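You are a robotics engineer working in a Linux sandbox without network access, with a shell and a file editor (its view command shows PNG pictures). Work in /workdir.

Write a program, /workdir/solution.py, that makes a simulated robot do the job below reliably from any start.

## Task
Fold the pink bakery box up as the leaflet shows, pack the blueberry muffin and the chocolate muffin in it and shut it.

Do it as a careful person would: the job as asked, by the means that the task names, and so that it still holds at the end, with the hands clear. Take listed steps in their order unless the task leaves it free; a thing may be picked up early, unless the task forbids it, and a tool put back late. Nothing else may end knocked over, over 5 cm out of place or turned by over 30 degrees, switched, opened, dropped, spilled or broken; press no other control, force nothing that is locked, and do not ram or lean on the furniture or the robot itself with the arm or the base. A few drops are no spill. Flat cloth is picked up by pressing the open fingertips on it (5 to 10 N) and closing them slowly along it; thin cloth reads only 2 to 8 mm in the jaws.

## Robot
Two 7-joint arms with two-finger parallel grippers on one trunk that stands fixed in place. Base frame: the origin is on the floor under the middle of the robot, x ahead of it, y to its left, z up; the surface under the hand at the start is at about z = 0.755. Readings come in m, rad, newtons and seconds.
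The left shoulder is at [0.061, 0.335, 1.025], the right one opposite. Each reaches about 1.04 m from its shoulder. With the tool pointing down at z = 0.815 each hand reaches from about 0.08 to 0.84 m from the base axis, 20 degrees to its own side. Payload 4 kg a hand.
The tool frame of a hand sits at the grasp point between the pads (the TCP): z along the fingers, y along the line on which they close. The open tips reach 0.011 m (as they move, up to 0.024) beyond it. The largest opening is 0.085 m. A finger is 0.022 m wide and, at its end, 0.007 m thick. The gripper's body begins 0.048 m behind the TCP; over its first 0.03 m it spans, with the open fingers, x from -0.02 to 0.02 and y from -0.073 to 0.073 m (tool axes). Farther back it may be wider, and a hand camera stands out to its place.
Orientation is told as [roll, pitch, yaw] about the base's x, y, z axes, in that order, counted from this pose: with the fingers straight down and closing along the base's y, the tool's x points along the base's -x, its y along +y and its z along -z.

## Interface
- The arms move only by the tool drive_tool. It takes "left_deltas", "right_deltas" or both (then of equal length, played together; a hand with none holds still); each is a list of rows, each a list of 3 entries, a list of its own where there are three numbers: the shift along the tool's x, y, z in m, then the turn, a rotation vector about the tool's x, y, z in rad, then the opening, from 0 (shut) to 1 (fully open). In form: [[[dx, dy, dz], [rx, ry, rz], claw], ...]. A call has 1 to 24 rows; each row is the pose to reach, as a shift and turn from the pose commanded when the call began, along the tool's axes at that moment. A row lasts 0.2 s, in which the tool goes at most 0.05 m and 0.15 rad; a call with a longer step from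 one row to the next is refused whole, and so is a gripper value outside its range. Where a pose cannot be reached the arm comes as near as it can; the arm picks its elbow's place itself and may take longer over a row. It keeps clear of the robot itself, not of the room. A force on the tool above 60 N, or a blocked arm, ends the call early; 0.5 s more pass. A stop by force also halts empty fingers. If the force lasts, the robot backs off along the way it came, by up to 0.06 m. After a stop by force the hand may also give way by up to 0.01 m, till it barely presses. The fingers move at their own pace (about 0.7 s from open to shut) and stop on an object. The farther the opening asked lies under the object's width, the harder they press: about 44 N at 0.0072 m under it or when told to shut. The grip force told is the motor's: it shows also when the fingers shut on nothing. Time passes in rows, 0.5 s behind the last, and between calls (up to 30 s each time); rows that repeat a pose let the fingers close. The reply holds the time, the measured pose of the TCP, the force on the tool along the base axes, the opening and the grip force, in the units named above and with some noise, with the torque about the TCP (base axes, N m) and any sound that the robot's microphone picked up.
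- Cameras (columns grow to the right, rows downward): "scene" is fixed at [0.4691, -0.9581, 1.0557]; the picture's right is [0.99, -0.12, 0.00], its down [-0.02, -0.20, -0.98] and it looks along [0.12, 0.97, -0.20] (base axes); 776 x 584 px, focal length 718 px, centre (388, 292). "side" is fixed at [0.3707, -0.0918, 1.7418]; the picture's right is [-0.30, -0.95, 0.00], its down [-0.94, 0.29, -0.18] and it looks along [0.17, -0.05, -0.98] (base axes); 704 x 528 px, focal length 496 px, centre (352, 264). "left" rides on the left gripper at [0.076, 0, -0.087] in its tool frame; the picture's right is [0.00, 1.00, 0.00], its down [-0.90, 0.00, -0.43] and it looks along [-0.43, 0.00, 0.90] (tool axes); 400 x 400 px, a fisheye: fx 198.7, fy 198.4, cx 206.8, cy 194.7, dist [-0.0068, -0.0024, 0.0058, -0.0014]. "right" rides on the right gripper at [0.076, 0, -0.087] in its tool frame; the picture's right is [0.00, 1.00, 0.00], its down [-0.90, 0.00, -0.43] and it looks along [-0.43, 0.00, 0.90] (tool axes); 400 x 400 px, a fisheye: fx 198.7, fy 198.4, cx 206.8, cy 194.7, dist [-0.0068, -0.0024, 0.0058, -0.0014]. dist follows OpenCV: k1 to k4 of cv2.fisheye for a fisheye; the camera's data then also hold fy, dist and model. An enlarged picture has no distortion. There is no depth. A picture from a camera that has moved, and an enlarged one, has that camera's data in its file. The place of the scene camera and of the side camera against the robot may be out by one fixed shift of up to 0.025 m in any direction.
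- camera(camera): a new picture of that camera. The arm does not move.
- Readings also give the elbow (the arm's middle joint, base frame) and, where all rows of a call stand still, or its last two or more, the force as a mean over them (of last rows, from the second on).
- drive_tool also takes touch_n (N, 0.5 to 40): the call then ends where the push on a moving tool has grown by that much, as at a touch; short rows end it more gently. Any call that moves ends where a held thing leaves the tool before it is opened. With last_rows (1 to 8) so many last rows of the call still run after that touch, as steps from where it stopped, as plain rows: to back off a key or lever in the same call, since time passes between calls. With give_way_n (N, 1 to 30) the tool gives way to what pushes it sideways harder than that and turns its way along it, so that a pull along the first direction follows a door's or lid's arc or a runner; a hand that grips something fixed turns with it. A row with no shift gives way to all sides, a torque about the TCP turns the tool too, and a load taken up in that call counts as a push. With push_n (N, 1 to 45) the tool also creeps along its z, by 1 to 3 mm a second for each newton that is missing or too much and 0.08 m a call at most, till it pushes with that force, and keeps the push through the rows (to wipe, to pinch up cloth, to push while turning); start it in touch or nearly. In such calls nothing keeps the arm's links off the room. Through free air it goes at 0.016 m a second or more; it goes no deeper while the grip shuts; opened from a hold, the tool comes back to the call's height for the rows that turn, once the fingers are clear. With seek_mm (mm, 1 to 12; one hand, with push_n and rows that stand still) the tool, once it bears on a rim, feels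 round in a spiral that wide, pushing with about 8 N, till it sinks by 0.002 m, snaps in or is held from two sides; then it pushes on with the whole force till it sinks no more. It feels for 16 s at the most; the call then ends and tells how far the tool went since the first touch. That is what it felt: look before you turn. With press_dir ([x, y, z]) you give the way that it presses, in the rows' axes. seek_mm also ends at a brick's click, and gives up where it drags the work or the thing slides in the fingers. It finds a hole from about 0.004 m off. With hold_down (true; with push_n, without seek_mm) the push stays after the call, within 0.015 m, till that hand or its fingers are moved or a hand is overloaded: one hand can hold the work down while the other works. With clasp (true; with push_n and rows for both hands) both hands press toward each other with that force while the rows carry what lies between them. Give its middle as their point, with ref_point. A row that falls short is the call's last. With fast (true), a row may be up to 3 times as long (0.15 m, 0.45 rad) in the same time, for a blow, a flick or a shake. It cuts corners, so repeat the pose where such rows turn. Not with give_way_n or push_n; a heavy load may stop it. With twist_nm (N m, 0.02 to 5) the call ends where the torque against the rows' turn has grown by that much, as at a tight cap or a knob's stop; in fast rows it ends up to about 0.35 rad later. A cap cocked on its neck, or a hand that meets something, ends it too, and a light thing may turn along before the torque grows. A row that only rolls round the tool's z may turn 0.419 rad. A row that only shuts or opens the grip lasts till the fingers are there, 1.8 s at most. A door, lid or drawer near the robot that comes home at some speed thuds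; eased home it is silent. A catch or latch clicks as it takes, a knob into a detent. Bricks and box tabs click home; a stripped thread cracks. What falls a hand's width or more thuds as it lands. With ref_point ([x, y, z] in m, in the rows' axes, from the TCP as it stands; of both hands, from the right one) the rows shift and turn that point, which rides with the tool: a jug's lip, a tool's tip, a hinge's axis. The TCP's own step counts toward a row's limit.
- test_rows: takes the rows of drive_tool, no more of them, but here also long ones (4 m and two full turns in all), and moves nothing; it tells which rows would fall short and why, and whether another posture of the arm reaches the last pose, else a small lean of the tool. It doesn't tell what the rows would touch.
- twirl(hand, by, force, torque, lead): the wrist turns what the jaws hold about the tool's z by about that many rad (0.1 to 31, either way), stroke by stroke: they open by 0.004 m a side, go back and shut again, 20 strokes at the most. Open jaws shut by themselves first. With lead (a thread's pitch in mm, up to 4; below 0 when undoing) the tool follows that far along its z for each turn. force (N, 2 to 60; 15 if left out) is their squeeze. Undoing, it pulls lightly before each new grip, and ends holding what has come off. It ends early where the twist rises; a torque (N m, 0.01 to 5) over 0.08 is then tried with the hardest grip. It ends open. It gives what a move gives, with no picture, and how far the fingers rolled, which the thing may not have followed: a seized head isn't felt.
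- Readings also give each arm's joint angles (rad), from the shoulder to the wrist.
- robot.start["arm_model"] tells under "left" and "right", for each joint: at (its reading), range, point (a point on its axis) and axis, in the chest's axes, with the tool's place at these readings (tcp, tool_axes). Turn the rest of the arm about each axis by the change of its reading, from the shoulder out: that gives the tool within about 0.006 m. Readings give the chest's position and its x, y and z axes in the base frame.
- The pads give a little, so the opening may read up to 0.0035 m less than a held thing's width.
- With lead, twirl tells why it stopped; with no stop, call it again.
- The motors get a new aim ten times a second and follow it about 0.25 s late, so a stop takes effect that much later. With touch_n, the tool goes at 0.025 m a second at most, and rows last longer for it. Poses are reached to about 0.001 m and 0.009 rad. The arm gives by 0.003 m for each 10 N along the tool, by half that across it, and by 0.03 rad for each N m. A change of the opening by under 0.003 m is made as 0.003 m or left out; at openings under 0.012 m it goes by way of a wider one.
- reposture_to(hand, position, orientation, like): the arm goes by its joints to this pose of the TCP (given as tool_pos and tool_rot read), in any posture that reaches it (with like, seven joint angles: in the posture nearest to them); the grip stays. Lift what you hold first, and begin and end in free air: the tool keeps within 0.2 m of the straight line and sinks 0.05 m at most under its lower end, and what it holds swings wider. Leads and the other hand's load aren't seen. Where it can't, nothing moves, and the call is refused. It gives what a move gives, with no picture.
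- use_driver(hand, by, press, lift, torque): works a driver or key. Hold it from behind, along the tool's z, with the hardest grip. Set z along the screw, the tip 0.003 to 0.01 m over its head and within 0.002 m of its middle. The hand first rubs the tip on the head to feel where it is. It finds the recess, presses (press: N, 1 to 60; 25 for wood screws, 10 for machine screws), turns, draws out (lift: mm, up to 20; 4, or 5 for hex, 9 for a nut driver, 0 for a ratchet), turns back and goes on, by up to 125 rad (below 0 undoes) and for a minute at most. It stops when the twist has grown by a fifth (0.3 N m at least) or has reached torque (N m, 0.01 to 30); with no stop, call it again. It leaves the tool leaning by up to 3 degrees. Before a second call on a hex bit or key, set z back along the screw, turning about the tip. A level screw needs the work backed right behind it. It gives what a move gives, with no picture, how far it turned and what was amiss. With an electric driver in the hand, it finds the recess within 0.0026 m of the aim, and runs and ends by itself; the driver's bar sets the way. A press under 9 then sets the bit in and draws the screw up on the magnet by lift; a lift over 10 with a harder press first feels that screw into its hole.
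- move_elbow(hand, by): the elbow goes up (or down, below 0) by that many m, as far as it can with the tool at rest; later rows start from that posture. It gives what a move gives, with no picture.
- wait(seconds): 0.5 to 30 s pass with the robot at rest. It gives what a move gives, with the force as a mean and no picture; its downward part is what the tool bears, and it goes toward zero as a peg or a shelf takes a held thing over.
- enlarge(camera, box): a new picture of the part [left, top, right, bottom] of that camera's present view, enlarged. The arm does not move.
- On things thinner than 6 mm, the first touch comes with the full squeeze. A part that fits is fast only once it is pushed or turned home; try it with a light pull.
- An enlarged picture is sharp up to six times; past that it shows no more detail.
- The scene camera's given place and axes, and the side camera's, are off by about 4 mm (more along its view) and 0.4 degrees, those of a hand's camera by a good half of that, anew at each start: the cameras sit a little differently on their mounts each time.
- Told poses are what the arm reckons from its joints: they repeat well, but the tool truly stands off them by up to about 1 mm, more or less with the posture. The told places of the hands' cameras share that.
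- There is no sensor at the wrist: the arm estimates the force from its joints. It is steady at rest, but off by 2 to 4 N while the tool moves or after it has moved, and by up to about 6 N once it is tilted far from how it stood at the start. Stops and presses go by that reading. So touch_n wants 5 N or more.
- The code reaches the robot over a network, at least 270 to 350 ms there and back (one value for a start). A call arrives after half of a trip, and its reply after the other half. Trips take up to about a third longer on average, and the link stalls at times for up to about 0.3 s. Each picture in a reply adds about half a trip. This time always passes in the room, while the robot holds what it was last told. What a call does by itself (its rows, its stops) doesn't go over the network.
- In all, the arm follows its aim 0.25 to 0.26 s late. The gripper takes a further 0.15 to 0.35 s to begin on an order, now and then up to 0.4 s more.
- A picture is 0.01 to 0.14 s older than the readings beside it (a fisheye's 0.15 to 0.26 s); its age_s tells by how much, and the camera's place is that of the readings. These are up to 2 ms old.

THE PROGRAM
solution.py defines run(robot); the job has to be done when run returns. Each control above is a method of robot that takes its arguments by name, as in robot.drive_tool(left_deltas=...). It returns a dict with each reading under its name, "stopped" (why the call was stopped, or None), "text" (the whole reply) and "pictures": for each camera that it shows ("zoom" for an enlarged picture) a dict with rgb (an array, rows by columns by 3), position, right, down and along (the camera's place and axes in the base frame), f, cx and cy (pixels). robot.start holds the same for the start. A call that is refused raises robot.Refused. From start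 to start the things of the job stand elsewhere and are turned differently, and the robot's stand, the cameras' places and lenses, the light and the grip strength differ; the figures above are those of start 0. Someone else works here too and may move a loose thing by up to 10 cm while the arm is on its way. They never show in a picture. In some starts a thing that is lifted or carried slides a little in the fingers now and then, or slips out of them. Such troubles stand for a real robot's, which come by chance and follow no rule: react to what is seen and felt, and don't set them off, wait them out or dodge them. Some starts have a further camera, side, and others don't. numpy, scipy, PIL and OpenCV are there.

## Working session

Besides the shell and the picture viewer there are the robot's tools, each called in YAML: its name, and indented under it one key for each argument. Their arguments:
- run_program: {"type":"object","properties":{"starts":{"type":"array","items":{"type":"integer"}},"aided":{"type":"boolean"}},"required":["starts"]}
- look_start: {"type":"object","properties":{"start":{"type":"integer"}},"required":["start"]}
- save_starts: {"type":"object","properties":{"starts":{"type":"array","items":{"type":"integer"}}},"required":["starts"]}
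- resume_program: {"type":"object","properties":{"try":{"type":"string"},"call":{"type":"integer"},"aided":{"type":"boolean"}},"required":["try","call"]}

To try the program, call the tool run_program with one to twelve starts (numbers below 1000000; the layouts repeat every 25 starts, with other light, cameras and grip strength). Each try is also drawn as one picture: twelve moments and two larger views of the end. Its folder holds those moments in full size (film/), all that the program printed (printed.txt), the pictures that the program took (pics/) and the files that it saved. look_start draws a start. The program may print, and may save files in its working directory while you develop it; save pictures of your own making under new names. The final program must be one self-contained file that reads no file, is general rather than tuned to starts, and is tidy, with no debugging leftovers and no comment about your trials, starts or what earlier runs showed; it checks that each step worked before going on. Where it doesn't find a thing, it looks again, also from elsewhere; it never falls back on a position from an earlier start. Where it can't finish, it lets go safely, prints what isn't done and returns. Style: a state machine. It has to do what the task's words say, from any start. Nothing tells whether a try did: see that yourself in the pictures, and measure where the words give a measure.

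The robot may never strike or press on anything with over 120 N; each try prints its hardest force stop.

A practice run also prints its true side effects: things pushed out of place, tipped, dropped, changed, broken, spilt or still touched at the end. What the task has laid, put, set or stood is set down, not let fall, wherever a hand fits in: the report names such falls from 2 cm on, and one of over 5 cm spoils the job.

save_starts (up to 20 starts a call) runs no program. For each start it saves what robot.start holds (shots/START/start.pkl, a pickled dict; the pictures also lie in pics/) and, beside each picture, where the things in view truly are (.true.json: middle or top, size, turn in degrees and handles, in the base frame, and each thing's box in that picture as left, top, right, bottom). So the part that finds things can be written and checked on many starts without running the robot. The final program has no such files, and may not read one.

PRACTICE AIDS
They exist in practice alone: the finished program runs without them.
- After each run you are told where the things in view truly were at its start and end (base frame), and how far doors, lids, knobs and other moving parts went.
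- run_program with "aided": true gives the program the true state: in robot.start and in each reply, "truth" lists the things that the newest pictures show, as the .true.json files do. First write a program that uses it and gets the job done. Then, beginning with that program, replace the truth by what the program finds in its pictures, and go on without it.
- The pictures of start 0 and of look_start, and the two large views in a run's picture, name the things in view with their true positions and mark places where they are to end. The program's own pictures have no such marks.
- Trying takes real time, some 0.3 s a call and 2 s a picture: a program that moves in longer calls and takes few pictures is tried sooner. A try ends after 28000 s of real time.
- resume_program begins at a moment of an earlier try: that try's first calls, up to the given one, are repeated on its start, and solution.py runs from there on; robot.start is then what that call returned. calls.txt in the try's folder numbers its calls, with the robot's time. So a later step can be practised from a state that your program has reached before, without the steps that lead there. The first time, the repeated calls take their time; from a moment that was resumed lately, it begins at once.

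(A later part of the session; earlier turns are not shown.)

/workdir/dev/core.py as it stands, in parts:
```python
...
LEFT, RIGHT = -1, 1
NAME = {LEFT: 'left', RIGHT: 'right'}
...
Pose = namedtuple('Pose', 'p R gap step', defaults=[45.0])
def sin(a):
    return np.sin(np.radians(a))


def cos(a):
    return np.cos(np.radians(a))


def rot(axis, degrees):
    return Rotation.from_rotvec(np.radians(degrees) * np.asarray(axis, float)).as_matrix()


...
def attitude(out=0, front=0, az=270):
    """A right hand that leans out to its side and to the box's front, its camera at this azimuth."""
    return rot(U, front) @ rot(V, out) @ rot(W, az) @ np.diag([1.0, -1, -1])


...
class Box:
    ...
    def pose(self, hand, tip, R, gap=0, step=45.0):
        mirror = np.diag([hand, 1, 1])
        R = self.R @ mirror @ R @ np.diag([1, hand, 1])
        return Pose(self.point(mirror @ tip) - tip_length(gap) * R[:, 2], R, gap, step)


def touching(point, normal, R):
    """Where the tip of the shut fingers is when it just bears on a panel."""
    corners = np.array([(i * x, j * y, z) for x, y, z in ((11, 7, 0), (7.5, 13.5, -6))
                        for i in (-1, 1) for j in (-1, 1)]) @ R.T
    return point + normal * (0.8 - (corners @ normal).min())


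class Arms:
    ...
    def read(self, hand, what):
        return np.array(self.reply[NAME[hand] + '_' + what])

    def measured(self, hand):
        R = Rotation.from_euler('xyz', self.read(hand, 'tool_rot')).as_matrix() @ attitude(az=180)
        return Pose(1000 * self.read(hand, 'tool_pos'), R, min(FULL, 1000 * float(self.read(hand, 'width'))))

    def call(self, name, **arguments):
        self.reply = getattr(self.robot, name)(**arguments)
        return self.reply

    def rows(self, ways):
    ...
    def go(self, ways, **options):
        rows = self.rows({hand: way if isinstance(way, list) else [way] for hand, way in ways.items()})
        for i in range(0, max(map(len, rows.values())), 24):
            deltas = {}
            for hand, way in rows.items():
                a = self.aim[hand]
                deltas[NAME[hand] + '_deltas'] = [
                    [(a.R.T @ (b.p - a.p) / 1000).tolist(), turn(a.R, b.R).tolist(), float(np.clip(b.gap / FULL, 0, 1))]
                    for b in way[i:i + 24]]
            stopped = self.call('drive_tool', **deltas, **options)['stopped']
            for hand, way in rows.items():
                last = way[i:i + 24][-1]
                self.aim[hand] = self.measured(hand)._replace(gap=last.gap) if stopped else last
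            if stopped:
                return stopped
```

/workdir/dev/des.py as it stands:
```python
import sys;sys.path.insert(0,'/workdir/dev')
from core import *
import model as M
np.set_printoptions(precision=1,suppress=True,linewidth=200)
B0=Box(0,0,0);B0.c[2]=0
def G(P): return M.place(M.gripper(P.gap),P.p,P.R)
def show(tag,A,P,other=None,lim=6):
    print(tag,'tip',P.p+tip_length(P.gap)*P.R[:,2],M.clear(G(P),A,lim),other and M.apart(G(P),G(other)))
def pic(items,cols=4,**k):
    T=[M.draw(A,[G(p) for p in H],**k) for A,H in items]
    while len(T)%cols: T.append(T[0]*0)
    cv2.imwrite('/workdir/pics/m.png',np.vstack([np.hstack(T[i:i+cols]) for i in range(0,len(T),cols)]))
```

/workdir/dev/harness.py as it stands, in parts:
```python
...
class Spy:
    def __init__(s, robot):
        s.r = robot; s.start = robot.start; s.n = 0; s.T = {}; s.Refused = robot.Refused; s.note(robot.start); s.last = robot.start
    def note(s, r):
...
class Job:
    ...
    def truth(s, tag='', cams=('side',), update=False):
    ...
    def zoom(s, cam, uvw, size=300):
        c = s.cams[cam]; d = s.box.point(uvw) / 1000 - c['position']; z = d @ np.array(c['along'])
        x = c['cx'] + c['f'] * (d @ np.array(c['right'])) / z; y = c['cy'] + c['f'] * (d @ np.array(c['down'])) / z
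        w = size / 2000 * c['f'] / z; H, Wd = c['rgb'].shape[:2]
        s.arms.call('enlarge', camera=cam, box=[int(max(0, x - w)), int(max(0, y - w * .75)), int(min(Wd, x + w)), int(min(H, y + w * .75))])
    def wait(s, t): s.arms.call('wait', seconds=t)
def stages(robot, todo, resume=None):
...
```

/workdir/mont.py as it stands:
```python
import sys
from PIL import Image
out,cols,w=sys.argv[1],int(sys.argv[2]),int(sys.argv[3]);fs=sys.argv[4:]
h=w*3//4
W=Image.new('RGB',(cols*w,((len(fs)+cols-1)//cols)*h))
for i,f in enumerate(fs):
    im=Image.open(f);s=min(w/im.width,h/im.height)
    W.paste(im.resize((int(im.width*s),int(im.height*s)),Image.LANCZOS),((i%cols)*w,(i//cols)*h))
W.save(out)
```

```bash
cd /workdir && cat >> dev/core.py <<'E'

def rolling(outer, inner, lean, depth, front=8):
    """Tip, attitude and gap of a hand with one finger on the inner wall and one behind the outer wall."""
    def along(a):
        return np.array([cos(a), 0, sin(a)])
    R = attitude(lean, front)
    spread = -R[:, 1]
    foot = np.array([75.8, -4, 0.8])
    point = foot + 61.9 * along(outer) + 4.9 * along(outer + inner / 2) + depth * along(outer + inner)
    normal = along(outer + inner - 90)
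    corners = np.array([(0, 0, 0), (0, 7, 0), (0, 13.5, -6)]) @ R.T
    first = point + normal * (0.8 - (corners @ normal).min())
    behind = along(outer - 90)
    gap = min(70, (0.8 + (foot - first) @ behind) / max(spread @ behind, 0.01))
    return first + spread * gap / 2, R, gap

E
cat > t.py <<'E'
import sys;sys.path.insert(0,'/workdir/dev')
from des import *
hold=B0.pose(LEFT,(35,-43.5,34),attitude(40,0,180),0)
A=dict(fw=90,bw=88,l=-15,rfe=90,rbe=90)
print(attitude(0,0,270))
it=[]
for al,be,le,s in ((52,10,45,35),(62,30,45,38),(72,50,45,40),(82,70,42,42),(90,90,36,42),(90,110,30,42),(90,130,22,42),(90,150,14,42),(90,170,5,42),(90,180,0,42)):
    P=B0.pose(RIGHT,*rolling(al,be,le,s));a={**A,'row':al,'rwt':be/2,'riw':be/2}
    show((al,be,round(P.gap)),a,P,hold);it.append((a,[P,hold]))
pic(it,cols=5,az=-90,el=5,size=(320,300),centre=(50,0,90))
E
python t.py
```

```text
[[-0. -1.  0.]
 [-1.  0.  0.]
 [ 0.  0. -1.]]
(52, 10, -4) tip [141.9  -4.2  80.6] {'riw': (-1.0, 'hull+')} (171.5, 'pad+', 'pad-')
(62, 30, 17) tip [116.3  -3.2  92.5] {'riw': (0.0, 'fol+')} (146.7, 'pad+', 'pad-')
(72, 50, 36) tip [87.9 -2.2 87.1] {'riw': (-0.5, 'pad+')} (116.9, 'pad+', 'pad-')
(82, 70, 52) tip [64.7 -1.6 69.8] {'row': (0.0, 'pad-'), 'rwt': (4.2, 'pad-'), 'riw': (-0.9, 'pad+')} (85.5, 'pad+', 'pad-')
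(90, 90, 57) tip [53.5 -1.7 50.3] {'rfe': (2.4, 'pad-'), 'rbe': (2.3, 'pad-'), 'row': (0.0, 'pad-'), 'riw': (-1.0, 'pad+')} (62.3, 'pad+', 'pad-')
(90, 110, 51) tip [54.3 -2.2 39.2] {'rfe': (2.3, 'pad-'), 'rbe': (2.3, 'pad-'), 'row': (0.0, 'pad-'), 'riw': (-1.1, 'pad+')} (58.1, 'pad+', 'pad-')
(90, 130, 41) tip [57.6 -2.9 30.8] {'rfe': (2.3, 'pad-'), 'rbe': (2.3, 'pad-'), 'row': (0.0, 'pad-'), 'riw': (-0.8, 'pad+')} (60.2, 'fol+', 'pad-')
(90, 150, 28) tip [63.  -3.5 24.6] {'rfe': (2.4, 'pad-'), 'rbe': (2.4, 'pad-'), 'row': (0.0, 'pad-'), 'riw': (-0.5, 'pad+')} (66.6, 'drv+', 'cam')
(90, 170, 14) tip [69.7 -3.9 21.3] {'rfe': (2.3, 'pad-'), 'rbe': (2.3, 'pad-'), 'row': (0.0, 'pad-'), 'rwt': (4.6, 'pad-'), 'riw': (-0.2, 'pad+')} (67.3, 'fol2+', 'pad-')
(90, 180, 7) tip [73.3 -4.  20.7] {'rfe': (2.3, 'pad-'), 'rbe': (2.3, 'pad-'), 'row': (-0.0, 'pad-'), 'rwt': (1.3, 'spr-'), 'riw': (-0.0, 'pad+')} (63.8, 'vision', 'cam')
```

```bash
cd /workdir && cat > dev/e4.py <<'E'
EDGE=333
def drag(j):
    j.truth('start',update=True);B=j.box
    T=Box(EDGE+80,B.y,-90)
    R=attitude(0,0,180)
    j.go({RIGHT:[B.pose(RIGHT,(0,0,80),R,50),B.pose(RIGHT,(0,0,10),R,50),B.pose(RIGHT,(0,0,-2),R,50,5)]})
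    j.truth('press')
    j.go({RIGHT:[T.pose(RIGHT,(0,0,-2),R,50,15),T.pose(RIGHT,(0,0,-2),R,50,15)]})
    j.go({RIGHT:[T.pose(RIGHT,(30,50,40),attitude(15,0,180),50)]})
    j.box=T;j.truth('drag',update=True)
def front(j):
    B=j.box;R=attitude(25,0,180);Q=attitude(15,25,90)
    j.go({RIGHT:[B.pose(RIGHT,(35,67,20),R,50),B.pose(RIGHT,(35,67,-2),R,50,6)],LEFT:[B.pose(LEFT,(45,-140,60),Q)]})
    def on(a):
        if a<65: p=np.array([45,-43.5-61.5*cos(a),61.5*sin(a)])-11*Q[:,0]+14*Q[:,2];p[0]=45
        else: p=touching(np.array([45,-43.5-47*cos(a),47*sin(a)+.8]),np.array([0,-sin(a),-cos(a)]),Q)
        return B.pose(LEFT,p,Q,0,14)
    j.go({LEFT:[B.pose(LEFT,(45,-135,-18),Q)]+[on(a) for a in range(-5,106,10)]})
    j.truth('105');j.wait(4)
    j.go({LEFT:[on(a) for a in (85,65)]+[B.pose(LEFT,(45,-110,70),Q)]})
    j.go({RIGHT:B.pose(RIGHT,(110,20,110),attitude(25,0,230),0)})
    j.truth('rest',update=True)
def pinch(j):
    B=j.box;R=attitude(40,0,180)
    j.go({LEFT:[B.pose(LEFT,(70,-52,90),R,70),B.pose(LEFT,(35,-52,34),R,70,20)]})
    j.go({LEFT:[B.pose(LEFT,(35,-43.5,34),R,g,20) for g in (50,30,15,0,0)]})
    j.truth('pinch',update=False)
def ear(j):
    B=j.box;R=attitude(20,8,270)
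    def on(a): return B.pose(RIGHT,touching(np.array([73.5+28*cos(a),-43.5+28*sin(a),35]),np.array([sin(a),-cos(a),0]),R),R,0,12)
    j.go({RIGHT:[B.pose(RIGHT,(115,-70,100),R),B.pose(RIGHT,(102,-68,35),R)]+[on(a) for a in range(0,151,15)]})
    j.truth('150');j.wait(5);j.truth('150')
    j.go({RIGHT:[on(a) for a in (130,110,90,70)]+[B.pose(RIGHT,(130,-20,80),R)]})
    j.truth('rest')
def tilted(B,P,axis,pivot,a):
    Q=B.R@rot(axis,a)@B.R.T;c=B.point(pivot)
    return Pose(c+Q@(P.p-c),Q@P.R,P.gap,10)
def scoop(j):
    B=j.box;H=j.arms.aim[LEFT];R=attitude(45,0,180)
    j.go({LEFT:tilted(B,H,V,(-75.8,0,0),-12),RIGHT:[B.pose(RIGHT,(230,-8,60),R),B.pose(RIGHT,(225,-8,16),R)]})
    j.truth('tilt');j.zoom('scene',(100,0,30))
    j.go({RIGHT:B.pose(RIGHT,(178,-8,16),R,0,20)})
    j.go({LEFT:H._replace(step=10)});j.truth('down')
    def on(a): return B.pose(RIGHT,touching(np.array([75.8+50*cos(a),-8,50*sin(a)]),np.array([sin(a),0,-cos(a)]),R),R,0,12)
    j.go({RIGHT:[on(45)]});j.truth('45')
    j.go({RIGHT:[on(a) for a in (60,75,91)]});j.truth('91');j.wait(5)
    j.go({RIGHT:[on(a) for a in (70,50)]+[B.pose(RIGHT,(190,-4,70),attitude(45,4,225),50)]});j.truth('rest')
def roll(j):
    B=j.box
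    for al,be,le,s in ((50,0,45,35),(62,30,45,38),(72,50,45,40),(82,70,42,42),(90,90,36,42),(90,110,30,42),(90,130,22,42),(90,150,14,42),(90,170,5,42),(90,180,0,42)):
        p,R,g=rolling(al,be,le,s)
        if be<90: p=p-R[:,1]*(57-g)/2;g=57
        j.go({RIGHT:B.pose(RIGHT,p,R,g,15)});j.truth((al,be))
    j.go({RIGHT:[B.pose(RIGHT,p,R,0,15)]*3});j.truth('shut')
    j.go({RIGHT:[B.pose(RIGHT,p,R,25,15)]*3+[B.pose(RIGHT,(90,-10,100),R,25)]});j.truth('open')
def release(j):
    B=j.box;H=j.arms.aim[LEFT]
    j.go({LEFT:[H._replace(gap=60)]*4+[B.pose(LEFT,(70,-45,100),attitude(40,0,180),60)]});j.truth('free');j.zoom('scene',(0,0,30));j.zoom('side',(0,0,30))
def run(robot): stages(robot,[drag,front,pinch,ear,scoop,roll,release])
E
cat mk.sh; ./mk.sh dev/core.py dev/harness.py dev/e4.py; python dev/dry.py 22
```

```text
#!/bin/bash
cd /workdir; cat "$@" > solution.py; python3 -m py_compile solution.py
start 22 calls 31 t 66
```

run_program:
  starts: [22]
  aided: true

```text
start 22: the program crashed; ended at 1 s after 1 calls; force stops 0; side effects: none; picture: runs/018_start22/film.png
truly, at the start (base frame, m): pink bakery box middle [0.506, -0.135, 0.756], turned -91.0 degrees; blueberry muffin middle [0.478, 0.162, 0.787], turned 84.0 degrees; pink bakery box inside top [0.51, -0.135, 0.757], turned -91.0 degrees; chocolate muffin middle [0.577, 0.152, 0.787], turned 124.0 degrees; muffin board middle [0.528, 0.157, 0.761], turned -96.0 degrees; pink bakery box right outer wall middle [0.505, -0.242, 0.756], turned to -0.0 degrees (shut 90.0, open 0.0); pink bakery box right wall top middle [0.504, -0.275, 0.756], turned to -0.0 degrees (shut 90.0, open 0.0); pink bakery box right front ear middle [0.432, -0.226, 0.756], turned to -0.0 degrees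 (shut 90.0, open 0.0); pink bakery box right inner wall middle [0.504, -0.308, 0.756], turned to -0.0 degrees (shut 90.0, open 0.0); pink bakery box right back ear middle [0.577, -0.228, 0.756], turned to 0.0 degrees (shut 90.0, open 0.0); pink bakery box front wall middle [0.432, -0.134, 0.756], turned to 0.0 degrees (shut 90.0, open 0.0); pink bakery box left inner wall middle [0.508, 0.038, 0.756], turned to -0.0 degrees (shut 90.0, open 0.0); pink bakery box back wall middle [0.58, -0.136, 0.756], turned to -0.0 degrees (shut 90.0, open 0.0); pink bakery box right lid wing middle [0.653, -0.227, 0.756], turned to 0.0 degrees (shut 90.0, open 0.0); pink bakery box left wall top middle [0.507, 0.005, 0.756], turned to -0.0 degrees (shut 90.0, open 0.0); pink bakery box lid middle [0.654, -0.137, 0.756], turned to -0.0 degrees (shut 90.0, open 0.0)
truly, at the end (base frame, m): pink bakery box middle [0.506, -0.135, 0.756], turned -91.0 degrees; blueberry muffin middle [0.478, 0.162, 0.787], turned 84.0 degrees; pink bakery box inside top [0.51, -0.135, 0.757], turned -91.0 degrees; chocolate muffin middle [0.577, 0.152, 0.787], turned 124.0 degrees; muffin board middle [0.528, 0.157, 0.761], turned -96.0 degrees; pink bakery box right outer wall middle [0.505, -0.242, 0.756], turned to -0.0 degrees (shut 90.0, open 0.0); pink bakery box right wall top middle [0.504, -0.275, 0.756], turned to -0.0 degrees (shut 90.0, open 0.0); pink bakery box right front ear middle [0.432, -0.226, 0.756], turned to -0.0 degrees (shut 90.0, open 0.0); pink bakery box right inner wall middle [0.504, -0.308, 0.756], turned to -0.0 degrees (shut 90.0, open 0.0); pink bakery box right back ear middle [0.577, -0.228, 0.756], turned to 0.0 degrees (shut 90.0, open 0.0); pink bakery box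 front wall middle [0.432, -0.134, 0.756], turned to 0.0 degrees (shut 90.0, open 0.0); pink bakery box left inner wall middle [0.508, 0.038, 0.756], turned to -0.0 degrees (shut 90.0, open 0.0); pink bakery box back wall middle [0.58, -0.136, 0.756], turned to -0.0 degrees (shut 90.0, open 0.0); pink bakery box right lid wing middle [0.653, -0.227, 0.756], turned to 0.0 degrees (shut 90.0, open 0.0); pink bakery box left wall top middle [0.507, 0.005, 0.756], turned to -0.0 degrees (shut 90.0, open 0.0); pink bakery box lid middle [0.654, -0.137, 0.756], turned to -0.0 degrees (shut 90.0, open 0.0)
truly, parts that move: pink bakery box right outer wall turns from 90 (shut) to 0 (open) degrees: -0 at the start, -0 to -0 on the way, -0 at the end; pink bakery box right wall top turns from 90 (shut) to 0 (open) degrees: -0 at the start, -0 to -0 on the way, -0 at the end; pink bakery box right front ear turns from 90 (shut) to 0 (open) degrees: -0 at the start, -0 to -0 on the way, -0 at the end; pink bakery box right inner wall turns from 90 (shut) to 0 (open) degrees: -0 at the start, -0 to -0 on the way, -0 at the end; pink bakery box right back ear turns from 90 (shut) to 0 (open) degrees: 0 at the start, 0 to 0 on the way, 0 at the end; pink bakery box front wall turns from 90 (shut) to 0 (open) degrees: 0 at the start, 0 to 0 on the way, 0 at the end; pink bakery box left inner wall turns from 90 (shut) to 0 (open) degrees: -0 at the start, -0 to -0 on the way, -0 at the end; pink bakery box back wall turns from 90 (shut) to 0 (open) degrees: -0 at the start, -0 to -0 on the way, -0 at the end
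== drag call 0 t 0.0
Traceback (most recent call last):
  File "solution.py", line 248, in run
    def run(robot): stages(robot,[drag,front,pinch,ear,scoop,roll,release])
                    ~~~~~~^^^^^^^^^^^^^^^^^^^^^^^^^^^^^^^^^^^^^^^^^^^^^^^^^
  File "solution.py", line 186, in stages
    f(j)
    ~^^^
  File "solution.py", line 192, in drag
    j.truth('start',update=True);B=j.box
    ~~~~~~~^^^^^^^^^^^^^^^^^^^^^
  File "solution.py", line 170, in truth
    'F', s.arms.read(LEFT, 'contact_force'), s.arms.read(RIGHT, 'contact_force'))
         ~~~~~~~~~~~^^^^^^^^^^^^^^^^^^^^^^^
  File "solution.py", line 81, in read
    return np.array(self.reply[NAME[hand] + '_' + what])
                    ~~~~~~~~~~^^^^^^^^^^^^^^^^^^^^^^^^^
KeyError: 'left_contact_force'
```

```bash
cd /workdir && python - <<'E'
s=open('dev/core.py').read()
s=s.replace("""        self.reply = getattr(self.robot, name)(**arguments)
        return self.reply""","""        reply = getattr(self.robot, name)(**arguments)
        self.reply = {**self.reply, **reply}
        return reply""")
open('dev/core.py','w').write(s)
E
./mk.sh dev/core.py dev/harness.py dev/e4.py
```

```text
(no output)
```

run_program:
  starts: [22]
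  aided: true

```text
start 22: the program ran to its end; ended at 106 s after 64 calls; force stops 0; side effects: none; picture: runs/019_start22/film.png
truly, at the start (base frame, m): pink bakery box middle [0.506, -0.135, 0.756], turned -91.0 degrees; blueberry muffin middle [0.478, 0.162, 0.787], turned 84.0 degrees; pink bakery box inside top [0.51, -0.135, 0.757], turned -91.0 degrees; chocolate muffin middle [0.577, 0.152, 0.787], turned 124.0 degrees; muffin board middle [0.528, 0.157, 0.761], turned -96.0 degrees; pink bakery box right outer wall middle [0.505, -0.242, 0.756], turned to -0.0 degrees (shut 90.0, open 0.0); pink bakery box right wall top middle [0.504, -0.275, 0.756], turned to -0.0 degrees (shut 90.0, open 0.0); pink bakery box right front ear middle [0.432, -0.226, 0.756], turned to -0.0 degrees (shut 90.0, open 0.0); pink bakery box right inner wall middle [0.504, -0.308, 0.756], turned to -0.0 degrees (shut 90.0, open 0.0); pink bakery box right back ear middle [0.577, -0.228, 0.756], turned to 0.0 degrees (shut 90.0, open 0.0); pink bakery box front wall middle [0.432, -0.134, 0.756], turned to 0.0 degrees (shut 90.0, open 0.0); pink bakery box left inner wall middle [0.508, 0.038, 0.756], turned to -0.0 degrees (shut 90.0, open 0.0); pink bakery box back wall middle [0.58, -0.136, 0.756], turned to -0.0 degrees (shut 90.0, open 0.0); pink bakery box right lid wing middle [0.653, -0.227, 0.756], turned to 0.0 degrees (shut 90.0, open 0.0); pink bakery box left wall top middle [0.507, 0.005, 0.756], turned to -0.0 degrees (shut 90.0, open 0.0); pink bakery box lid middle [0.654, -0.137, 0.756], turned to -0.0 degrees (shut 90.0, open 0.0)
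truly, at the end (base frame, m): pink bakery box middle [0.454, -0.135, 0.756], turned -90.0 degrees; blueberry muffin middle [0.478, 0.162, 0.787], turned 84.0 degrees; pink bakery box inside top [0.458, -0.135, 0.757], turned -90.0 degrees; chocolate muffin middle [0.577, 0.152, 0.787], turned 124.0 degrees; pink bakery box left front ear middle [0.381, -0.043, 0.756], turned to 0.1 degrees (shut 90.0, open 0.0); pink bakery box right outer wall middle [0.455, -0.242, 0.756], turned to -0.0 degrees (shut 90.0, open 0.0); pink bakery box left outer wall middle [0.453, -0.028, 0.756], turned to 0.0 degrees (shut 90.0, open 0.0); pink bakery box right wall top middle [0.455, -0.275, 0.756], turned to -0.0 degrees (shut 90.0, open 0.0); pink bakery box right front ear middle [0.382, -0.227, 0.756], turned to 0.1 degrees (shut 90.0, open 0.0); pink bakery box left wall top middle [0.453, 0.005, 0.756], turned to 0.0 degrees (shut 90.0, open 0.0); pink bakery box front wall middle [0.38, -0.135, 0.756], turned to 0.0 degrees (shut 90.0, open 0.0); pink bakery box right inner wall middle [0.455, -0.308, 0.756], turned to 0.0 degrees (shut 90.0, open 0.0); pink bakery box right back ear middle [0.527, -0.227, 0.756], turned to 0.0 degrees (shut 90.0, open 0.0); pink bakery box left inner wall middle [0.453, 0.038, 0.756], turned to 0.0 degrees (shut 90.0, open 0.0); pink bakery box left back ear middle [0.526, -0.042, 0.756], turned to 0.0 degrees (shut 90.0, open 0.0); pink bakery box back wall middle [0.529, -0.135, 0.756], turned to 0.0 degrees (shut 90.0, open 0.0)
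truly, parts that move: pink bakery box right outer wall turns from 90 (shut) to 0 (open) degrees: -0 at the start, -0 to -0 on the way, -0 at the end; pink bakery box right wall top turns from 90 (shut) to 0 (open) degrees: -0 at the start, -0 to -0 on the way, -0 at the end; pink bakery box right front ear turns from 90 (shut) to 0 (open) degrees: -0 at the start, -0 to 0.1 on the way, 0.1 at the end; pink bakery box right inner wall turns from 90 (shut) to 0 (open) degrees: -0 at the start, -0 to -0 on the way, 0 at the end; pink bakery box right back ear turns from 90 (shut) to 0 (open) degrees: 0 at the start, 0 to 0 on the way, 0 at the end; pink bakery box front wall turns from 90 (shut) to 0 (open) degrees: 0 at the start, 0 to 0 on the way, 0 at the end; pink bakery box left inner wall turns from 90 (shut) to 0 (open) degrees: -0 at the start, -0 to -0 on the way, 0 at the end; pink bakery box back wall turns from 90 (shut) to 0 (open) degrees: -0 at the start, -0 to -0 on the way, 0 at the end
== drag call 0 t 0.0
[1] start  | None (-91.0, 0) F [0.1 0.1 0. ] [ 0.5 -0.1  0. ]
[3] press  | [0. 0. 1.] (-91.0, 0) F [ 0.  -0.7 -1. ] [ 0.2 -3.1  7.2]
[6] drag  | [-2. 41.  1.] (-90.0, 0) F [ 0.5  0.5 -1.1] [ 1.2 -1.2 -1.5]
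== front call 6 t 8.7
[10] 105  | [0. 0. 1.] (-90.0, 0) F [-2.  -0.6 -2.1] [-2.4 -3.4 16.4]
[14] rest  | [ 2. -0.  1.] (-90.0, 0) F [-1.  -0.7 -2.2] [ 1.9 -1.6 -0.5]
== pinch call 14 t 30.6
[17] pinch  | [0. 0. 1.] (-90.0, 0) F [-1.7 -1.  -3.2] [-0.3 -1.8 -0.7]
== ear call 17 t 37.8
[19] 150  | [0. 0. 1.] (-90.0, 0) F [-0.7  1.1 -3. ] [-0.4 -0.8 -0.1]
[21] 150  | [0. 0. 1.] (-90.0, 0) F [-0.6  1.1 -3. ] [ 0.  -0.8 -0.5]
[23] rest  | [0. 0. 1.] (-90.0, 0) F [-0.9  1.1 -2.9] [ 0.6 -1.5 -1.5]
== scoop call 23 t 51.9
[25] tilt  | [0. 0. 1.] (-90.0, 0) F [-2.6  1.2 -2.3] [ 0.8 -2.   0.7]
[29] down  | [0. 0. 1.] (-90.0, 0) F [-1.6  0.9 -1.5] [ 2.3 -2.7 -1.8]
[31] 45  | [0. 0. 1.] (-90.0, 0) F [-1.7  0.6 -1.4] [ 0.9 -2.1 -1.1]
[33] 91  | [0. 0. 1.] (-90.0, 0) F [-1.7  0.6 -1.5] [ 0.6 -2.5 -1.6]
[36] rest  | [0. 0. 1.] (-90.0, 0) F [-1.6  0.5 -1.5] [ 1.  -2.2 -1.8]
== roll call 36 t 73.8
[38] (50, 0)  | [0. 0. 1.] (-90.0, 0) F [-0.6  0.4 -1.2] [ 1.8 -2.2 -2.6]
[40] (62, 30)  | [0. 0. 1.] (-90.0, 0) F [-0.5  0.2 -1.4] [ 2.5 -1.9 -2.8]
[42] (72, 50)  | [0. 0. 1.] (-90.0, 0) F [-0.4  0.2 -1.4] [ 2.7 -2.7 -0.2]
[44] (82, 70)  | [0. 0. 1.] (-90.0, 0) F [-0.5 -0.3 -2.1] [ 3.1 -2.3 -1.4]
[46] (90, 90)  | [0. 0. 1.] (-90.0, 0) F [-0.2 -0.7 -2. ] [ 0.5 -3.9 -0.2]
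[48] (90, 110)  | [0. 0. 1.] (-90.0, 0) F [-0.4 -0.3 -2.5] [ 2.2 -0.8  0.2]
[50] (90, 130)  | [0. 0. 1.] (-90.0, 0) F [-1.3  1.1 -3.2] [ 1.6 -2.7 -1. ]
[52] (90, 150)  | [0. 0. 1.] (-90.0, 0) F [-1.6  0.4 -3.7] [ 0.7 -0.9  0. ]
[54] (90, 170)  | [0. 0. 1.] (-90.0, 0) F [-1.2  1.  -3.3] [ 0.1 -0.7 -0.9]
[56] (90, 180)  | [0. 0. 1.] (-90.0, 0) F [-1.   1.4 -3. ] [ 1.2 -1.4  1.2]
[58] shut  | [0. 0. 1.] (-90.0, 0) F [-1.   1.4 -3. ] [ 0.4 -0.2 -0.2]
[60] open  | [0. 0. 1.] (-90.0, 0) F [-0.3  1.7 -2.4] [ 2.4 -0.2  0.1]
== release call 60 t 100.1
[62] free  | [0. 0. 1.] (-90.0, 0) F [-1.3 -0.2 -3.4] [ 2.5 -0.4 -0.2]
== end call 64 t 104.0
```

```bash
cd /workdir && cat > dev/e5.py <<'E'
def test(j):
    j.truth('start',update=True)
    for R,gap,z,step,d in ((attitude(0,0,180),50,-2,5,-50),(attitude(0,0,180),50,-0.5,15,50),(attitude(0,0,180),50,-8,15,-50),(attitude(20,0,180),50,0.5,15,40),(attitude(0,0,270),50,-2,15,-50),(attitude(0,15,270),50,0,15,40),(attitude(0,15,270),50,0,15,-50)):
        B=j.box
        j.go({RIGHT:[B.pose(RIGHT,(0,0,20),R,gap),B.pose(RIGHT,(0,0,10),R,gap),B.pose(RIGHT,(0,0,z),R,gap,5),B.pose(RIGHT,(0,d,z),R,gap,step)]})
        j.truth((z,step,d),update=True)
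        j.go({RIGHT:B.pose(RIGHT,(0,d,20),R,gap)})
    B=j.box;R=attitude(0,0,270);T=Box(B.x,B.y,B.yaw-25)
    j.go({RIGHT:[B.pose(RIGHT,(0,0,20),R,80),B.pose(RIGHT,(0,0,10),R,80),B.pose(RIGHT,(0,0,-2),R,80,5),T.pose(RIGHT,(0,0,-2),R,80)]})
    j.truth('turn -25')
def run(robot): stages(robot,[test])
E
./mk.sh dev/core.py dev/harness.py dev/e5.py
```

```text
(no output)
```

run_program:
  starts: [22]
  aided: true

```text
start 22: the program ran to its end; ended at 40 s after 25 calls; force stops 0; side effects: muffin box is still touched; picture: runs/020_start22/film.png
truly, at the start (base frame, m): pink bakery box middle [0.506, -0.135, 0.756], turned -91.0 degrees; blueberry muffin middle [0.478, 0.162, 0.787], turned 84.0 degrees; pink bakery box inside top [0.51, -0.135, 0.757], turned -91.0 degrees; chocolate muffin middle [0.577, 0.152, 0.787], turned 124.0 degrees; muffin board middle [0.528, 0.157, 0.761], turned -96.0 degrees; pink bakery box right outer wall middle [0.505, -0.242, 0.756], turned to -0.0 degrees (shut 90.0, open 0.0); pink bakery box right wall top middle [0.504, -0.275, 0.756], turned to -0.0 degrees (shut 90.0, open 0.0); pink bakery box right front ear middle [0.432, -0.226, 0.756], turned to -0.0 degrees (shut 90.0, open 0.0); pink bakery box right inner wall middle [0.504, -0.308, 0.756], turned to -0.0 degrees (shut 90.0, open 0.0); pink bakery box right back ear middle [0.577, -0.228, 0.756], turned to 0.0 degrees (shut 90.0, open 0.0); pink bakery box front wall middle [0.432, -0.134, 0.756], turned to 0.0 degrees (shut 90.0, open 0.0); pink bakery box left inner wall middle [0.508, 0.038, 0.756], turned to -0.0 degrees (shut 90.0, open 0.0); pink bakery box back wall middle [0.58, -0.136, 0.756], turned to -0.0 degrees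 (shut 90.0, open 0.0); pink bakery box right lid wing middle [0.653, -0.227, 0.756], turned to 0.0 degrees (shut 90.0, open 0.0); pink bakery box left wall top middle [0.507, 0.005, 0.756], turned to -0.0 degrees (shut 90.0, open 0.0); pink bakery box lid middle [0.654, -0.137, 0.756], turned to -0.0 degrees (shut 90.0, open 0.0)
truly, at the end (base frame, m): pink bakery box middle [0.443, -0.129, 0.756], turned -91.0 degrees; blueberry muffin middle [0.478, 0.162, 0.787], turned 84.0 degrees; pink bakery box inside top [0.447, -0.129, 0.757], turned -91.0 degrees; chocolate muffin middle [0.577, 0.152, 0.787], turned 124.0 degrees; pink bakery box back wall middle [0.518, -0.131, 0.756], turned to 0.0 degrees (shut 90.0, open 0.0); pink bakery box front wall middle [0.369, -0.128, 0.756], turned to 0.1 degrees (shut 90.0, open 0.0); pink bakery box right outer wall middle [0.441, -0.236, 0.756], turned to 0.0 degrees (shut 90.0, open 0.0); pink bakery box left outer wall middle [0.445, -0.022, 0.756], turned to 0.0 degrees (shut 90.0, open 0.0); pink bakery box right back ear middle [0.514, -0.223, 0.756], turned to 0.1 degrees (shut 90.0, open 0.0); pink bakery box left back ear middle [0.517, -0.038, 0.756], turned to 0.2 degrees (shut 90.0, open 0.0); pink bakery box right front ear middle [0.369, -0.22, 0.756], turned to 0.1 degrees (shut 90.0, open 0.0); pink bakery box left front ear middle [0.372, -0.036, 0.756], turned to 0.1 degrees (shut 90.0, open 0.0); pink bakery box right wall top middle [0.44, -0.269, 0.756], turned to 0.0 degrees (shut 90.0, open 0.0); pink bakery box left wall top middle [0.446, 0.011, 0.756], turned to 0.0 degrees (shut 90.0, open 0.0); pink bakery box lid middle [0.591, -0.132, 0.756], turned to -0.0 degrees (shut 90.0, open 0.0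); pink bakery box right lid wing middle [0.589, -0.222, 0.756], turned to 0.0 degrees (shut 90.0, open 0.0)
truly, parts that move: pink bakery box right outer wall turns from 90 (shut) to 0 (open) degrees: -0 at the start, -0 to -0 on the way, 0 at the end; pink bakery box right wall top turns from 90 (shut) to 0 (open) degrees: -0 at the start, -0 to -0 on the way, 0 at the end; pink bakery box right front ear turns from 90 (shut) to 0 (open) degrees: -0 at the start, -0 to 0.1 on the way, 0.1 at the end; pink bakery box right inner wall turns from 90 (shut) to 0 (open) degrees: -0 at the start, -0 to -0 on the way, -0 at the end; pink bakery box right back ear turns from 90 (shut) to 0 (open) degrees: 0 at the start, 0 to 0.1 on the way, 0.1 at the end; pink bakery box front wall turns from 90 (shut) to 0 (open) degrees: 0 at the start, 0 to 0.1 on the way, 0.1 at the end; pink bakery box left inner wall turns from 90 (shut) to 0 (open) degrees: -0 at the start, -0 to -0 on the way, -0 at the end; pink bakery box back wall turns from 90 (shut) to 0 (open) degrees: -0 at the start, -0 to -0 on the way, 0 at the end
== test call 0 t 0.0
[1] start  | None (-91.0, 0) F [0.1 0.1 0. ] [ 0.5 -0.1  0. ]
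[4] (-2, 5, -50)  | [ -0.4 -32.    1. ] (-91.0, 0) F [ 0.6 -1.2  0.4] [ 5.4 -0.6  4.5]
[7] (-0.5, 15, 50)  | [-0.3 20.   1. ] (-91.0, 0) F [ 0.3 -1.3  0.3] [-1.3  1.1  3.5]
[10] (-8, 15, -50)  | [ -1.5 -30.    1. ] (-91.0, 0) F [ 0.4 -0.4 -0.5] [ 6.3 -1.9 14.9]
STOP 11 stopped in row 1 (right hand): the held thing left the tool; the commanded pose is now the measured one
  TXT 11 ['stopped in row 1 (right hand): the held thing left the tool; the commanded pose is now the measured one']
[13] (0.5, 15, 40)  | [-0.5 26.   1. ] (-90.0, 0) F [-0.5 -0.6 -0.9] [-2.3 -2.2  7.8]
[16] (-2, 15, -50)  | [ -1. -38.   1.] (-91.0, 0) F [-1.2 -0.1 -0.9] [ 4.7 -1.3  8.2]
[19] (0, 15, 40)  | [-0.6 34.   1. ] (-90.0, 0) F [-0.1 -0.8 -1.9] [-5.4  0.2 13.2]
[22] (0, 15, -50)  | [ -1. -40.   1.] (-90.0, 0) F [-0.3 -0.6 -1.8] [ 6.3 -1.9 11.8]
[25] turn -25  | [-1. -3.  1.] (-91.0, 0) F [ 0.2  0.3 -1.8] [ 3.5 -1.1  5.9]
== end call 25 t 39.8
```

```bash
cd /workdir && python - <<'E'
s=open('dev/e4.py').read()
a=s.index('def drag');b=s.index('def front')
s=s[:a]+'''def drag(j):
    j.truth('start',update=True);B=j.box
    T=Box(EDGE+80,B.y-20,-90)
    R=attitude(0,0,180)
    def at(B,c,z,step): return {h:B.pose(h,(123.7+c,-h*(51.5+c),z),R,0,step) for h in NAME}
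    def way(L): return {h:[d[h] for d in L] for h in NAME}
    j.go(way([at(B,9,70,45),at(B,9,8,30),at(B,9,-1.5,5),at(B,2,-1.5,5)]))
    j.truth('press')
    j.go(way([at(Box(*(np.array([B.x,B.y,B.yaw])*(1-f)+f*np.array([T.x,T.y,T.yaw]))),2,-1.5,15) for f in np.linspace(0,1,4)[1:]]+[at(T,0,-1.5,5),at(T,5,-1.5,5),at(T,5,70,45)]))
    j.box=T;j.truth('drag',update=True)
    assert abs(j.box.x-T.x)<6
'''+s[b:]
s=s.replace("j.truth('105');","j.truth('105');assert j.A.get('fw',99)>60;")
s=s.replace("j.truth('45')","j.truth('45');assert j.A.get('row',99)>20")
open('dev/e4.py','w').write(s)
s=open('dev/core.py').read()
s=s.replace("""            if stopped:
                return stopped
""","""            if stopped and 'left the tool' in stopped:
                return self.go({hand: way[i:] for hand, way in rows.items()}, **options)
            if stopped:
                return stopped
""")
open('dev/core.py','w').write(s)
E
sed -i 's/s.n = 0; s.T = {}/s.n = 0; s.T = {}/' dev/harness.py; ./mk.sh dev/core.py dev/harness.py dev/e4.py; python -O dev/dry.py 22
```

```text
start 22 calls 29 t 64
```

run_program:
  starts: [22]
  aided: true

```text
start 22: the program crashed; ended at 10 s after 5 calls; force stops 0; side effects: none; picture: runs/021_start22/film.png
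truly, at the start (base frame, m): pink bakery box middle [0.506, -0.135, 0.756], turned -91.0 degrees; blueberry muffin middle [0.478, 0.162, 0.787], turned 84.0 degrees; pink bakery box inside top [0.51, -0.135, 0.757], turned -91.0 degrees; chocolate muffin middle [0.577, 0.152, 0.787], turned 124.0 degrees; muffin board middle [0.528, 0.157, 0.761], turned -96.0 degrees; pink bakery box right outer wall middle [0.505, -0.242, 0.756], turned to -0.0 degrees (shut 90.0, open 0.0); pink bakery box right wall top middle [0.504, -0.275, 0.756], turned to -0.0 degrees (shut 90.0, open 0.0); pink bakery box right front ear middle [0.432, -0.226, 0.756], turned to -0.0 degrees (shut 90.0, open 0.0); pink bakery box right inner wall middle [0.504, -0.308, 0.756], turned to -0.0 degrees (shut 90.0, open 0.0); pink bakery box right back ear middle [0.577, -0.228, 0.756], turned to 0.0 degrees (shut 90.0, open 0.0); pink bakery box front wall middle [0.432, -0.134, 0.756], turned to 0.0 degrees (shut 90.0, open 0.0); pink bakery box left inner wall middle [0.508, 0.038, 0.756], turned to -0.0 degrees (shut 90.0, open 0.0); pink bakery box back wall middle [0.58, -0.136, 0.756], turned to -0.0 degrees (shut 90.0, open 0.0); pink bakery box right lid wing middle [0.653, -0.227, 0.756], turned to 0.0 degrees (shut 90.0, open 0.0); pink bakery box left wall top middle [0.507, 0.005, 0.756], turned to -0.0 degrees (shut 90.0, open 0.0); pink bakery box lid middle [0.654, -0.137, 0.756], turned to -0.0 degrees (shut 90.0, open 0.0)
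truly, at the end (base frame, m): pink bakery box middle [0.421, -0.153, 0.756], turned -89.0 degrees; blueberry muffin middle [0.478, 0.162, 0.787], turned 84.0 degrees; pink bakery box inside top [0.425, -0.153, 0.757], turned -89.0 degrees; chocolate muffin middle [0.577, 0.152, 0.787], turned 124.0 degrees; pink bakery box right front ear middle [0.35, -0.247, 0.756], turned to 0.0 degrees (shut 90.0, open 0.0); pink bakery box left back ear middle [0.492, -0.06, 0.756], turned to 0.2 degrees (shut 90.0, open 0.0); pink bakery box left wall top middle [0.419, -0.013, 0.756], turned to 0.2 degrees (shut 90.0, open 0.0); pink bakery box left outer wall middle [0.419, -0.046, 0.756], turned to -0.0 degrees (shut 90.0, open 0.0); pink bakery box left inner wall middle [0.418, 0.019, 0.756], turned to -0.0 degrees (shut 90.0, open 0.0); pink bakery box right wall top middle [0.423, -0.294, 0.756], turned to 0.0 degrees (shut 90.0, open 0.0); pink bakery box right outer wall middle [0.423, -0.26, 0.756], turned to 0.0 degrees (shut 90.0, open 0.0); pink bakery box right inner wall middle [0.424, -0.326, 0.756], turned to 0.0 degrees (shut 90.0, open 0.0); pink bakery box left lid wing middle [0.567, -0.061, 0.756], turned to 0.0 degrees (shut 90.0, open 0.0); pink bakery box left front ear middle [0.347, -0.062, 0.756], turned to 0.0 degrees (shut 90.0, open 0.0); pink bakery box back wall middle [0.496, -0.152, 0.756], turned to 0.0 degrees (shut 90.0, open 0.0); pink bakery box front wall middle [0.347, -0.155, 0.756], turned to -0.0 degrees (shut 90.0, open 0.0)
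truly, parts that move: pink bakery box right outer wall turns from 90 (shut) to 0 (open) degrees: -0 at the start, -0 to -0 on the way, 0 at the end; pink bakery box right wall top turns from 90 (shut) to 0 (open) degrees: -0 at the start, -0 to -0 on the way, 0 at the end; pink bakery box right front ear turns from 90 (shut) to 0 (open) degrees: -0 at the start, -0 to -0 on the way, 0 at the end; pink bakery box right inner wall turns from 90 (shut) to 0 (open) degrees: -0 at the start, -0 to -0 on the way, 0 at the end; pink bakery box right back ear turns from 90 (shut) to 0 (open) degrees: 0 at the start, 0 to 0 on the way, 0 at the end; pink bakery box front wall turns from 90 (shut) to 0 (open) degrees: 0 at the start, 0 to 0 on the way, -0 at the end; pink bakery box left inner wall turns from 90 (shut) to 0 (open) degrees: -0 at the start, -0 to -0 on the way, -0 at the end; pink bakery box back wall turns from 90 (shut) to 0 (open) degrees: -0 at the start, -0 to -0 on the way, 0 at the end
== drag call 0 t 0.0
[1] start  | None (-91.0, 0) F [0.1 0.1 0. ] [ 0.5 -0.1  0. ]
[3] press  | [0. 0. 1.] (-91.0, 0) F [2.2 2.8 2.9] [-0.8 -1.5  2.8]
[5] drag  | [-2.  8.  1.] (-89.0, 0) F [ 0.   0.6 -2.2] [ 0.9 -1.8 -1. ]
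Traceback (most recent call last):
  File "solution.py", line 253, in run
    def run(robot): stages(robot,[drag,front,pinch,ear,scoop,roll,release])
                    ~~~~~~^^^^^^^^^^^^^^^^^^^^^^^^^^^^^^^^^^^^^^^^^^^^^^^^^
  File "solution.py", line 189, in stages
    f(j)
    ~^^^
  File "solution.py", line 204, in drag
    assert abs(j.box.x-T.x)<6
           ^^^^^^^^^^^^^^^^^^
AssertionError
```

```bash
cd /workdir && python - <<'E'
s=open('dev/e4.py').read()
s=s.replace("+[at(T,0,-1.5,5),at(T,5,-1.5,5),at(T,5,70,45)]))","+[at(T,0,-1.5,5)]))\n    print([j.arms.measured(h).p-j.arms.aim[h].p for h in NAME]);j.truth('there')\n    j.go(way([at(T,5,3,5),at(T,5,70,45)]))").replace("<6","<10")
open('dev/e4.py','w').write(s)
E
./mk.sh dev/core.py dev/harness.py dev/e4.py
```

```text
(no output)
```

run_program:
  starts: [22]
  aided: true

```text
start 22: the program crashed; ended at 66 s after 32 calls; force stops 0; side effects: muffin box front is still touched; picture: runs/022_start22/film.png
truly, at the start (base frame, m): pink bakery box middle [0.506, -0.135, 0.756], turned -91.0 degrees; blueberry muffin middle [0.478, 0.162, 0.787], turned 84.0 degrees; pink bakery box inside top [0.51, -0.135, 0.757], turned -91.0 degrees; chocolate muffin middle [0.577, 0.152, 0.787], turned 124.0 degrees; muffin board middle [0.528, 0.157, 0.761], turned -96.0 degrees; pink bakery box right outer wall middle [0.505, -0.242, 0.756], turned to -0.0 degrees (shut 90.0, open 0.0); pink bakery box right wall top middle [0.504, -0.275, 0.756], turned to -0.0 degrees (shut 90.0, open 0.0); pink bakery box right front ear middle [0.432, -0.226, 0.756], turned to -0.0 degrees (shut 90.0, open 0.0); pink bakery box right inner wall middle [0.504, -0.308, 0.756], turned to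 -0.0 degrees (shut 90.0, open 0.0); pink bakery box right back ear middle [0.577, -0.228, 0.756], turned to 0.0 degrees (shut 90.0, open 0.0); pink bakery box front wall middle [0.432, -0.134, 0.756], turned to 0.0 degrees (shut 90.0, open 0.0); pink bakery box left inner wall middle [0.508, 0.038, 0.756], turned to -0.0 degrees (shut 90.0, open 0.0); pink bakery box back wall middle [0.58, -0.136, 0.756], turned to -0.0 degrees (shut 90.0, open 0.0); pink bakery box right lid wing middle [0.653, -0.227, 0.756], turned to 0.0 degrees (shut 90.0, open 0.0); pink bakery box left wall top middle [0.507, 0.005, 0.756], turned to -0.0 degrees (shut 90.0, open 0.0); pink bakery box lid middle [0.654, -0.137, 0.756], turned to -0.0 degrees (shut 90.0, open 0.0)
truly, at the end (base frame, m): pink bakery box middle [0.422, -0.157, 0.756], turned -89.0 degrees; blueberry muffin middle [0.478, 0.162, 0.787], turned 84.0 degrees; pink bakery box inside top [0.426, -0.157, 0.757], turned -89.0 degrees; chocolate muffin middle [0.577, 0.152, 0.787], turned 124.0 degrees; pink bakery box right wall top middle [0.424, -0.297, 0.756], turned to -0.1 degrees (shut 90.0, open 0.0); pink bakery box left front ear middle [0.377, -0.066, 0.786], turned to -0.0 degrees (shut 90.0, open 0.0); pink bakery box right outer wall middle [0.423, -0.264, 0.756], turned to 0.6 degrees (shut 90.0, open 0.0); pink bakery box front wall middle [0.378, -0.158, 0.787], turned to 89.7 degrees (shut 90.0, open 0.0); pink bakery box right inner wall middle [0.424, -0.33, 0.757], turned to -0.1 degrees (shut 90.0, open 0.0); pink bakery box right front ear middle [0.398, -0.229, 0.785], turned to 95.4 degrees (shut 90.0, open 0.0); pink bakery box left outer wall middle [0.421, -0.05, 0.757], turned to 0.5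 degrees (shut 90.0, open 0.0); pink bakery box right back ear middle [0.496, -0.248, 0.756], turned to 0.5 degrees (shut 90.0, open 0.0); pink bakery box left wall top middle [0.42, -0.017, 0.758], turned to 0.2 degrees (shut 90.0, open 0.0); pink bakery box left back ear middle [0.493, -0.064, 0.757], turned to 1.3 degrees (shut 90.0, open 0.0); pink bakery box left inner wall middle [0.42, 0.016, 0.758], turned to -0.0 degrees (shut 90.0, open 0.0); pink bakery box back wall middle [0.497, -0.156, 0.756], turned to -0.0 degrees (shut 90.0, open 0.0)
truly, parts that move: pink bakery box right outer wall turns from 90 (shut) to 0 (open) degrees: -0 at the start, -1.9 to 0.6 on the way, 0.6 at the end; pink bakery box right wall top turns from 90 (shut) to 0 (open) degrees: -0 at the start, -0.3 to 0.1 on the way, -0.1 at the end; pink bakery box right front ear turns from 90 (shut) to 0 (open) degrees: -0 at the start, -0 to 162.4 on the way, 95.4 at the end; pink bakery box right inner wall turns from 90 (shut) to 0 (open) degrees: -0 at the start, -0.3 to 0.1 on the way, -0.1 at the end; pink bakery box right back ear turns from 90 (shut) to 0 (open) degrees: 0 at the start, 0 to 0.5 on the way, 0.5 at the end; pink bakery box front wall turns from 90 (shut) to 0 (open) degrees: 0 at the start, 0 to 96.1 on the way, 89.7 at the end; pink bakery box left inner wall turns from 90 (shut) to 0 (open) degrees: -0 at the start, -0 to -0 on the way, -0 at the end; pink bakery box back wall turns from 90 (shut) to 0 (open) degrees: -0 at the start, -0 to 7.2 on the way, -0 at the end
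== drag call 0 t 0.0
[1] start  | None (-91.0, 0) F [0.1 0.1 0. ] [ 0.5 -0.1  0. ]
[3] press  | [0. 0. 1.] (-91.0, 0) F [2.6 2.2 2.2] [-0.1 -1.6  2.2]
[array([3.4, 1.7, 3.6]), array([-1.1, -1.7,  1.5])]
[5] there  | [ 21.4 -81.6   1. ] (-88.0, 0) F [4.8 3.1 5.5] [ 3.6 -2.2  1.5]
[7] drag  | [0. 9. 1.] (-89.0, 0) F [ 0.8 -0.1 -1.5] [ 1.7 -0.3 -1.5]
== front call 7 t 10.4
[10] 105 bw=7 fw=96 | [-1.  2.  6.] (-89.0, 7) F [-5.2  0.  -3.4] [-1.8 -2.5 18.3]
[14] rest fw=54 | [0. 1. 1.] (-89.0, 0) F [-1.5 -1.  -3. ] [ 2.  -2.5 -0.6]
== pinch call 14 t 32.8
[17] pinch fw=77 | [ 3.2 13.9  1. ] (-89.0, 0) F [ 0.9 -0.2  7.5] [ 1.2 -0.1 -1.1]
== ear call 17 t 40.1
[19] 150 fw=77 rfe=162 | [ 3.2 12.9  1. ] (-89.0, 0) F [1.  0.8 8.1] [ 2.3 -3.9 -0.9]
[21] 150 fw=77 rfe=162 | [ 3.2 12.9  1. ] (-89.0, 0) F [0.5 0.7 7.3] [ 2.1 -3.4 -0.6]
[23] rest fw=78 rfe=96 | [ 3.2 12.9  1. ] (-89.0, 0) F [0.7 0.8 7.1] [ 1.9 -1.8 -0.1]
== scoop call 23 t 54.4
[25] tilt fw=89 lbe=2 low=2 rfe=95 | [-4.  -0.9  4. ] (-89.0, 2) F [-2.2  1.1 -2.2] [ 1.5 -3.1 -1.2]
STOP 28 stopped in row 2 (left hand): the held thing left the tool; the commanded pose is now the measured one
  TXT 28 ['stopped in row 2 (left hand): the held thing left the tool; the commanded pose is now the measured one']
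[30] down fw=90 lbe=1 rfe=95 | [ 2. -1.  1.] (-89.0, 0) F [-2.1  0.4 -0.2] [ 1.1 -2.8 -0.7]
[32] 45 fw=90 lbe=1 rfe=95 | [ 2. -1.  1.] (-89.0, 0) F [-1.8 -0.1 -0.4] [ 2.4 -2.8 -1. ]
Traceback (most recent call last):
  File "solution.py", line 255, in run
    def run(robot): stages(robot,[drag,front,pinch,ear,scoop,roll,release])
                    ~~~~~~^^^^^^^^^^^^^^^^^^^^^^^^^^^^^^^^^^^^^^^^^^^^^^^^^
  File "solution.py", line 189, in stages
    f(j)
    ~^^^
  File "solution.py", line 241, in scoop
    j.go({RIGHT:[on(45)]});j.truth('45');assert j.A.get('row',99)>20
                                                ^^^^^^^^^^^^^^^^^^^^
AssertionError
```

```bash
cd /workdir; ls runs/022_start22/film runs/022_start22/pics | head -60; python mont.py pics/m.png 3 520 runs/022_start22/film/0[4-9]*.png runs/022_start22/film/1[01]*.png runs/022_start22/pics/*zoom.png
```

```text
runs/022_start22/film:
00_0s.png
01_5s.png
02_10s.png
03_23s.png
04_29s.png
05_37s.png
06_37s.png
07_45s.png
08_52s.png
09_58s.png
10_64s.png
11_66s.png

runs/022_start22/pics:
000_left.json
000_left.png
000_right.json
000_right.png
000_scene.json
000_scene.png
000_side.json
000_side.png
001_side.json
001_side.png
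004_side.json
004_side.png
006_side.json
006_side.png
009_side.json
009_side.png
013_side.json
013_side.png
018_side.json
018_side.png
022_side.json
022_side.png
025_side.json
025_side.png
028_side.json
028_side.png
030_side.json
030_side.png
033_side.json
033_side.png
034_zoom.json
034_zoom.png
039_side.json
039_side.png
041_side.json
041_side.png
```

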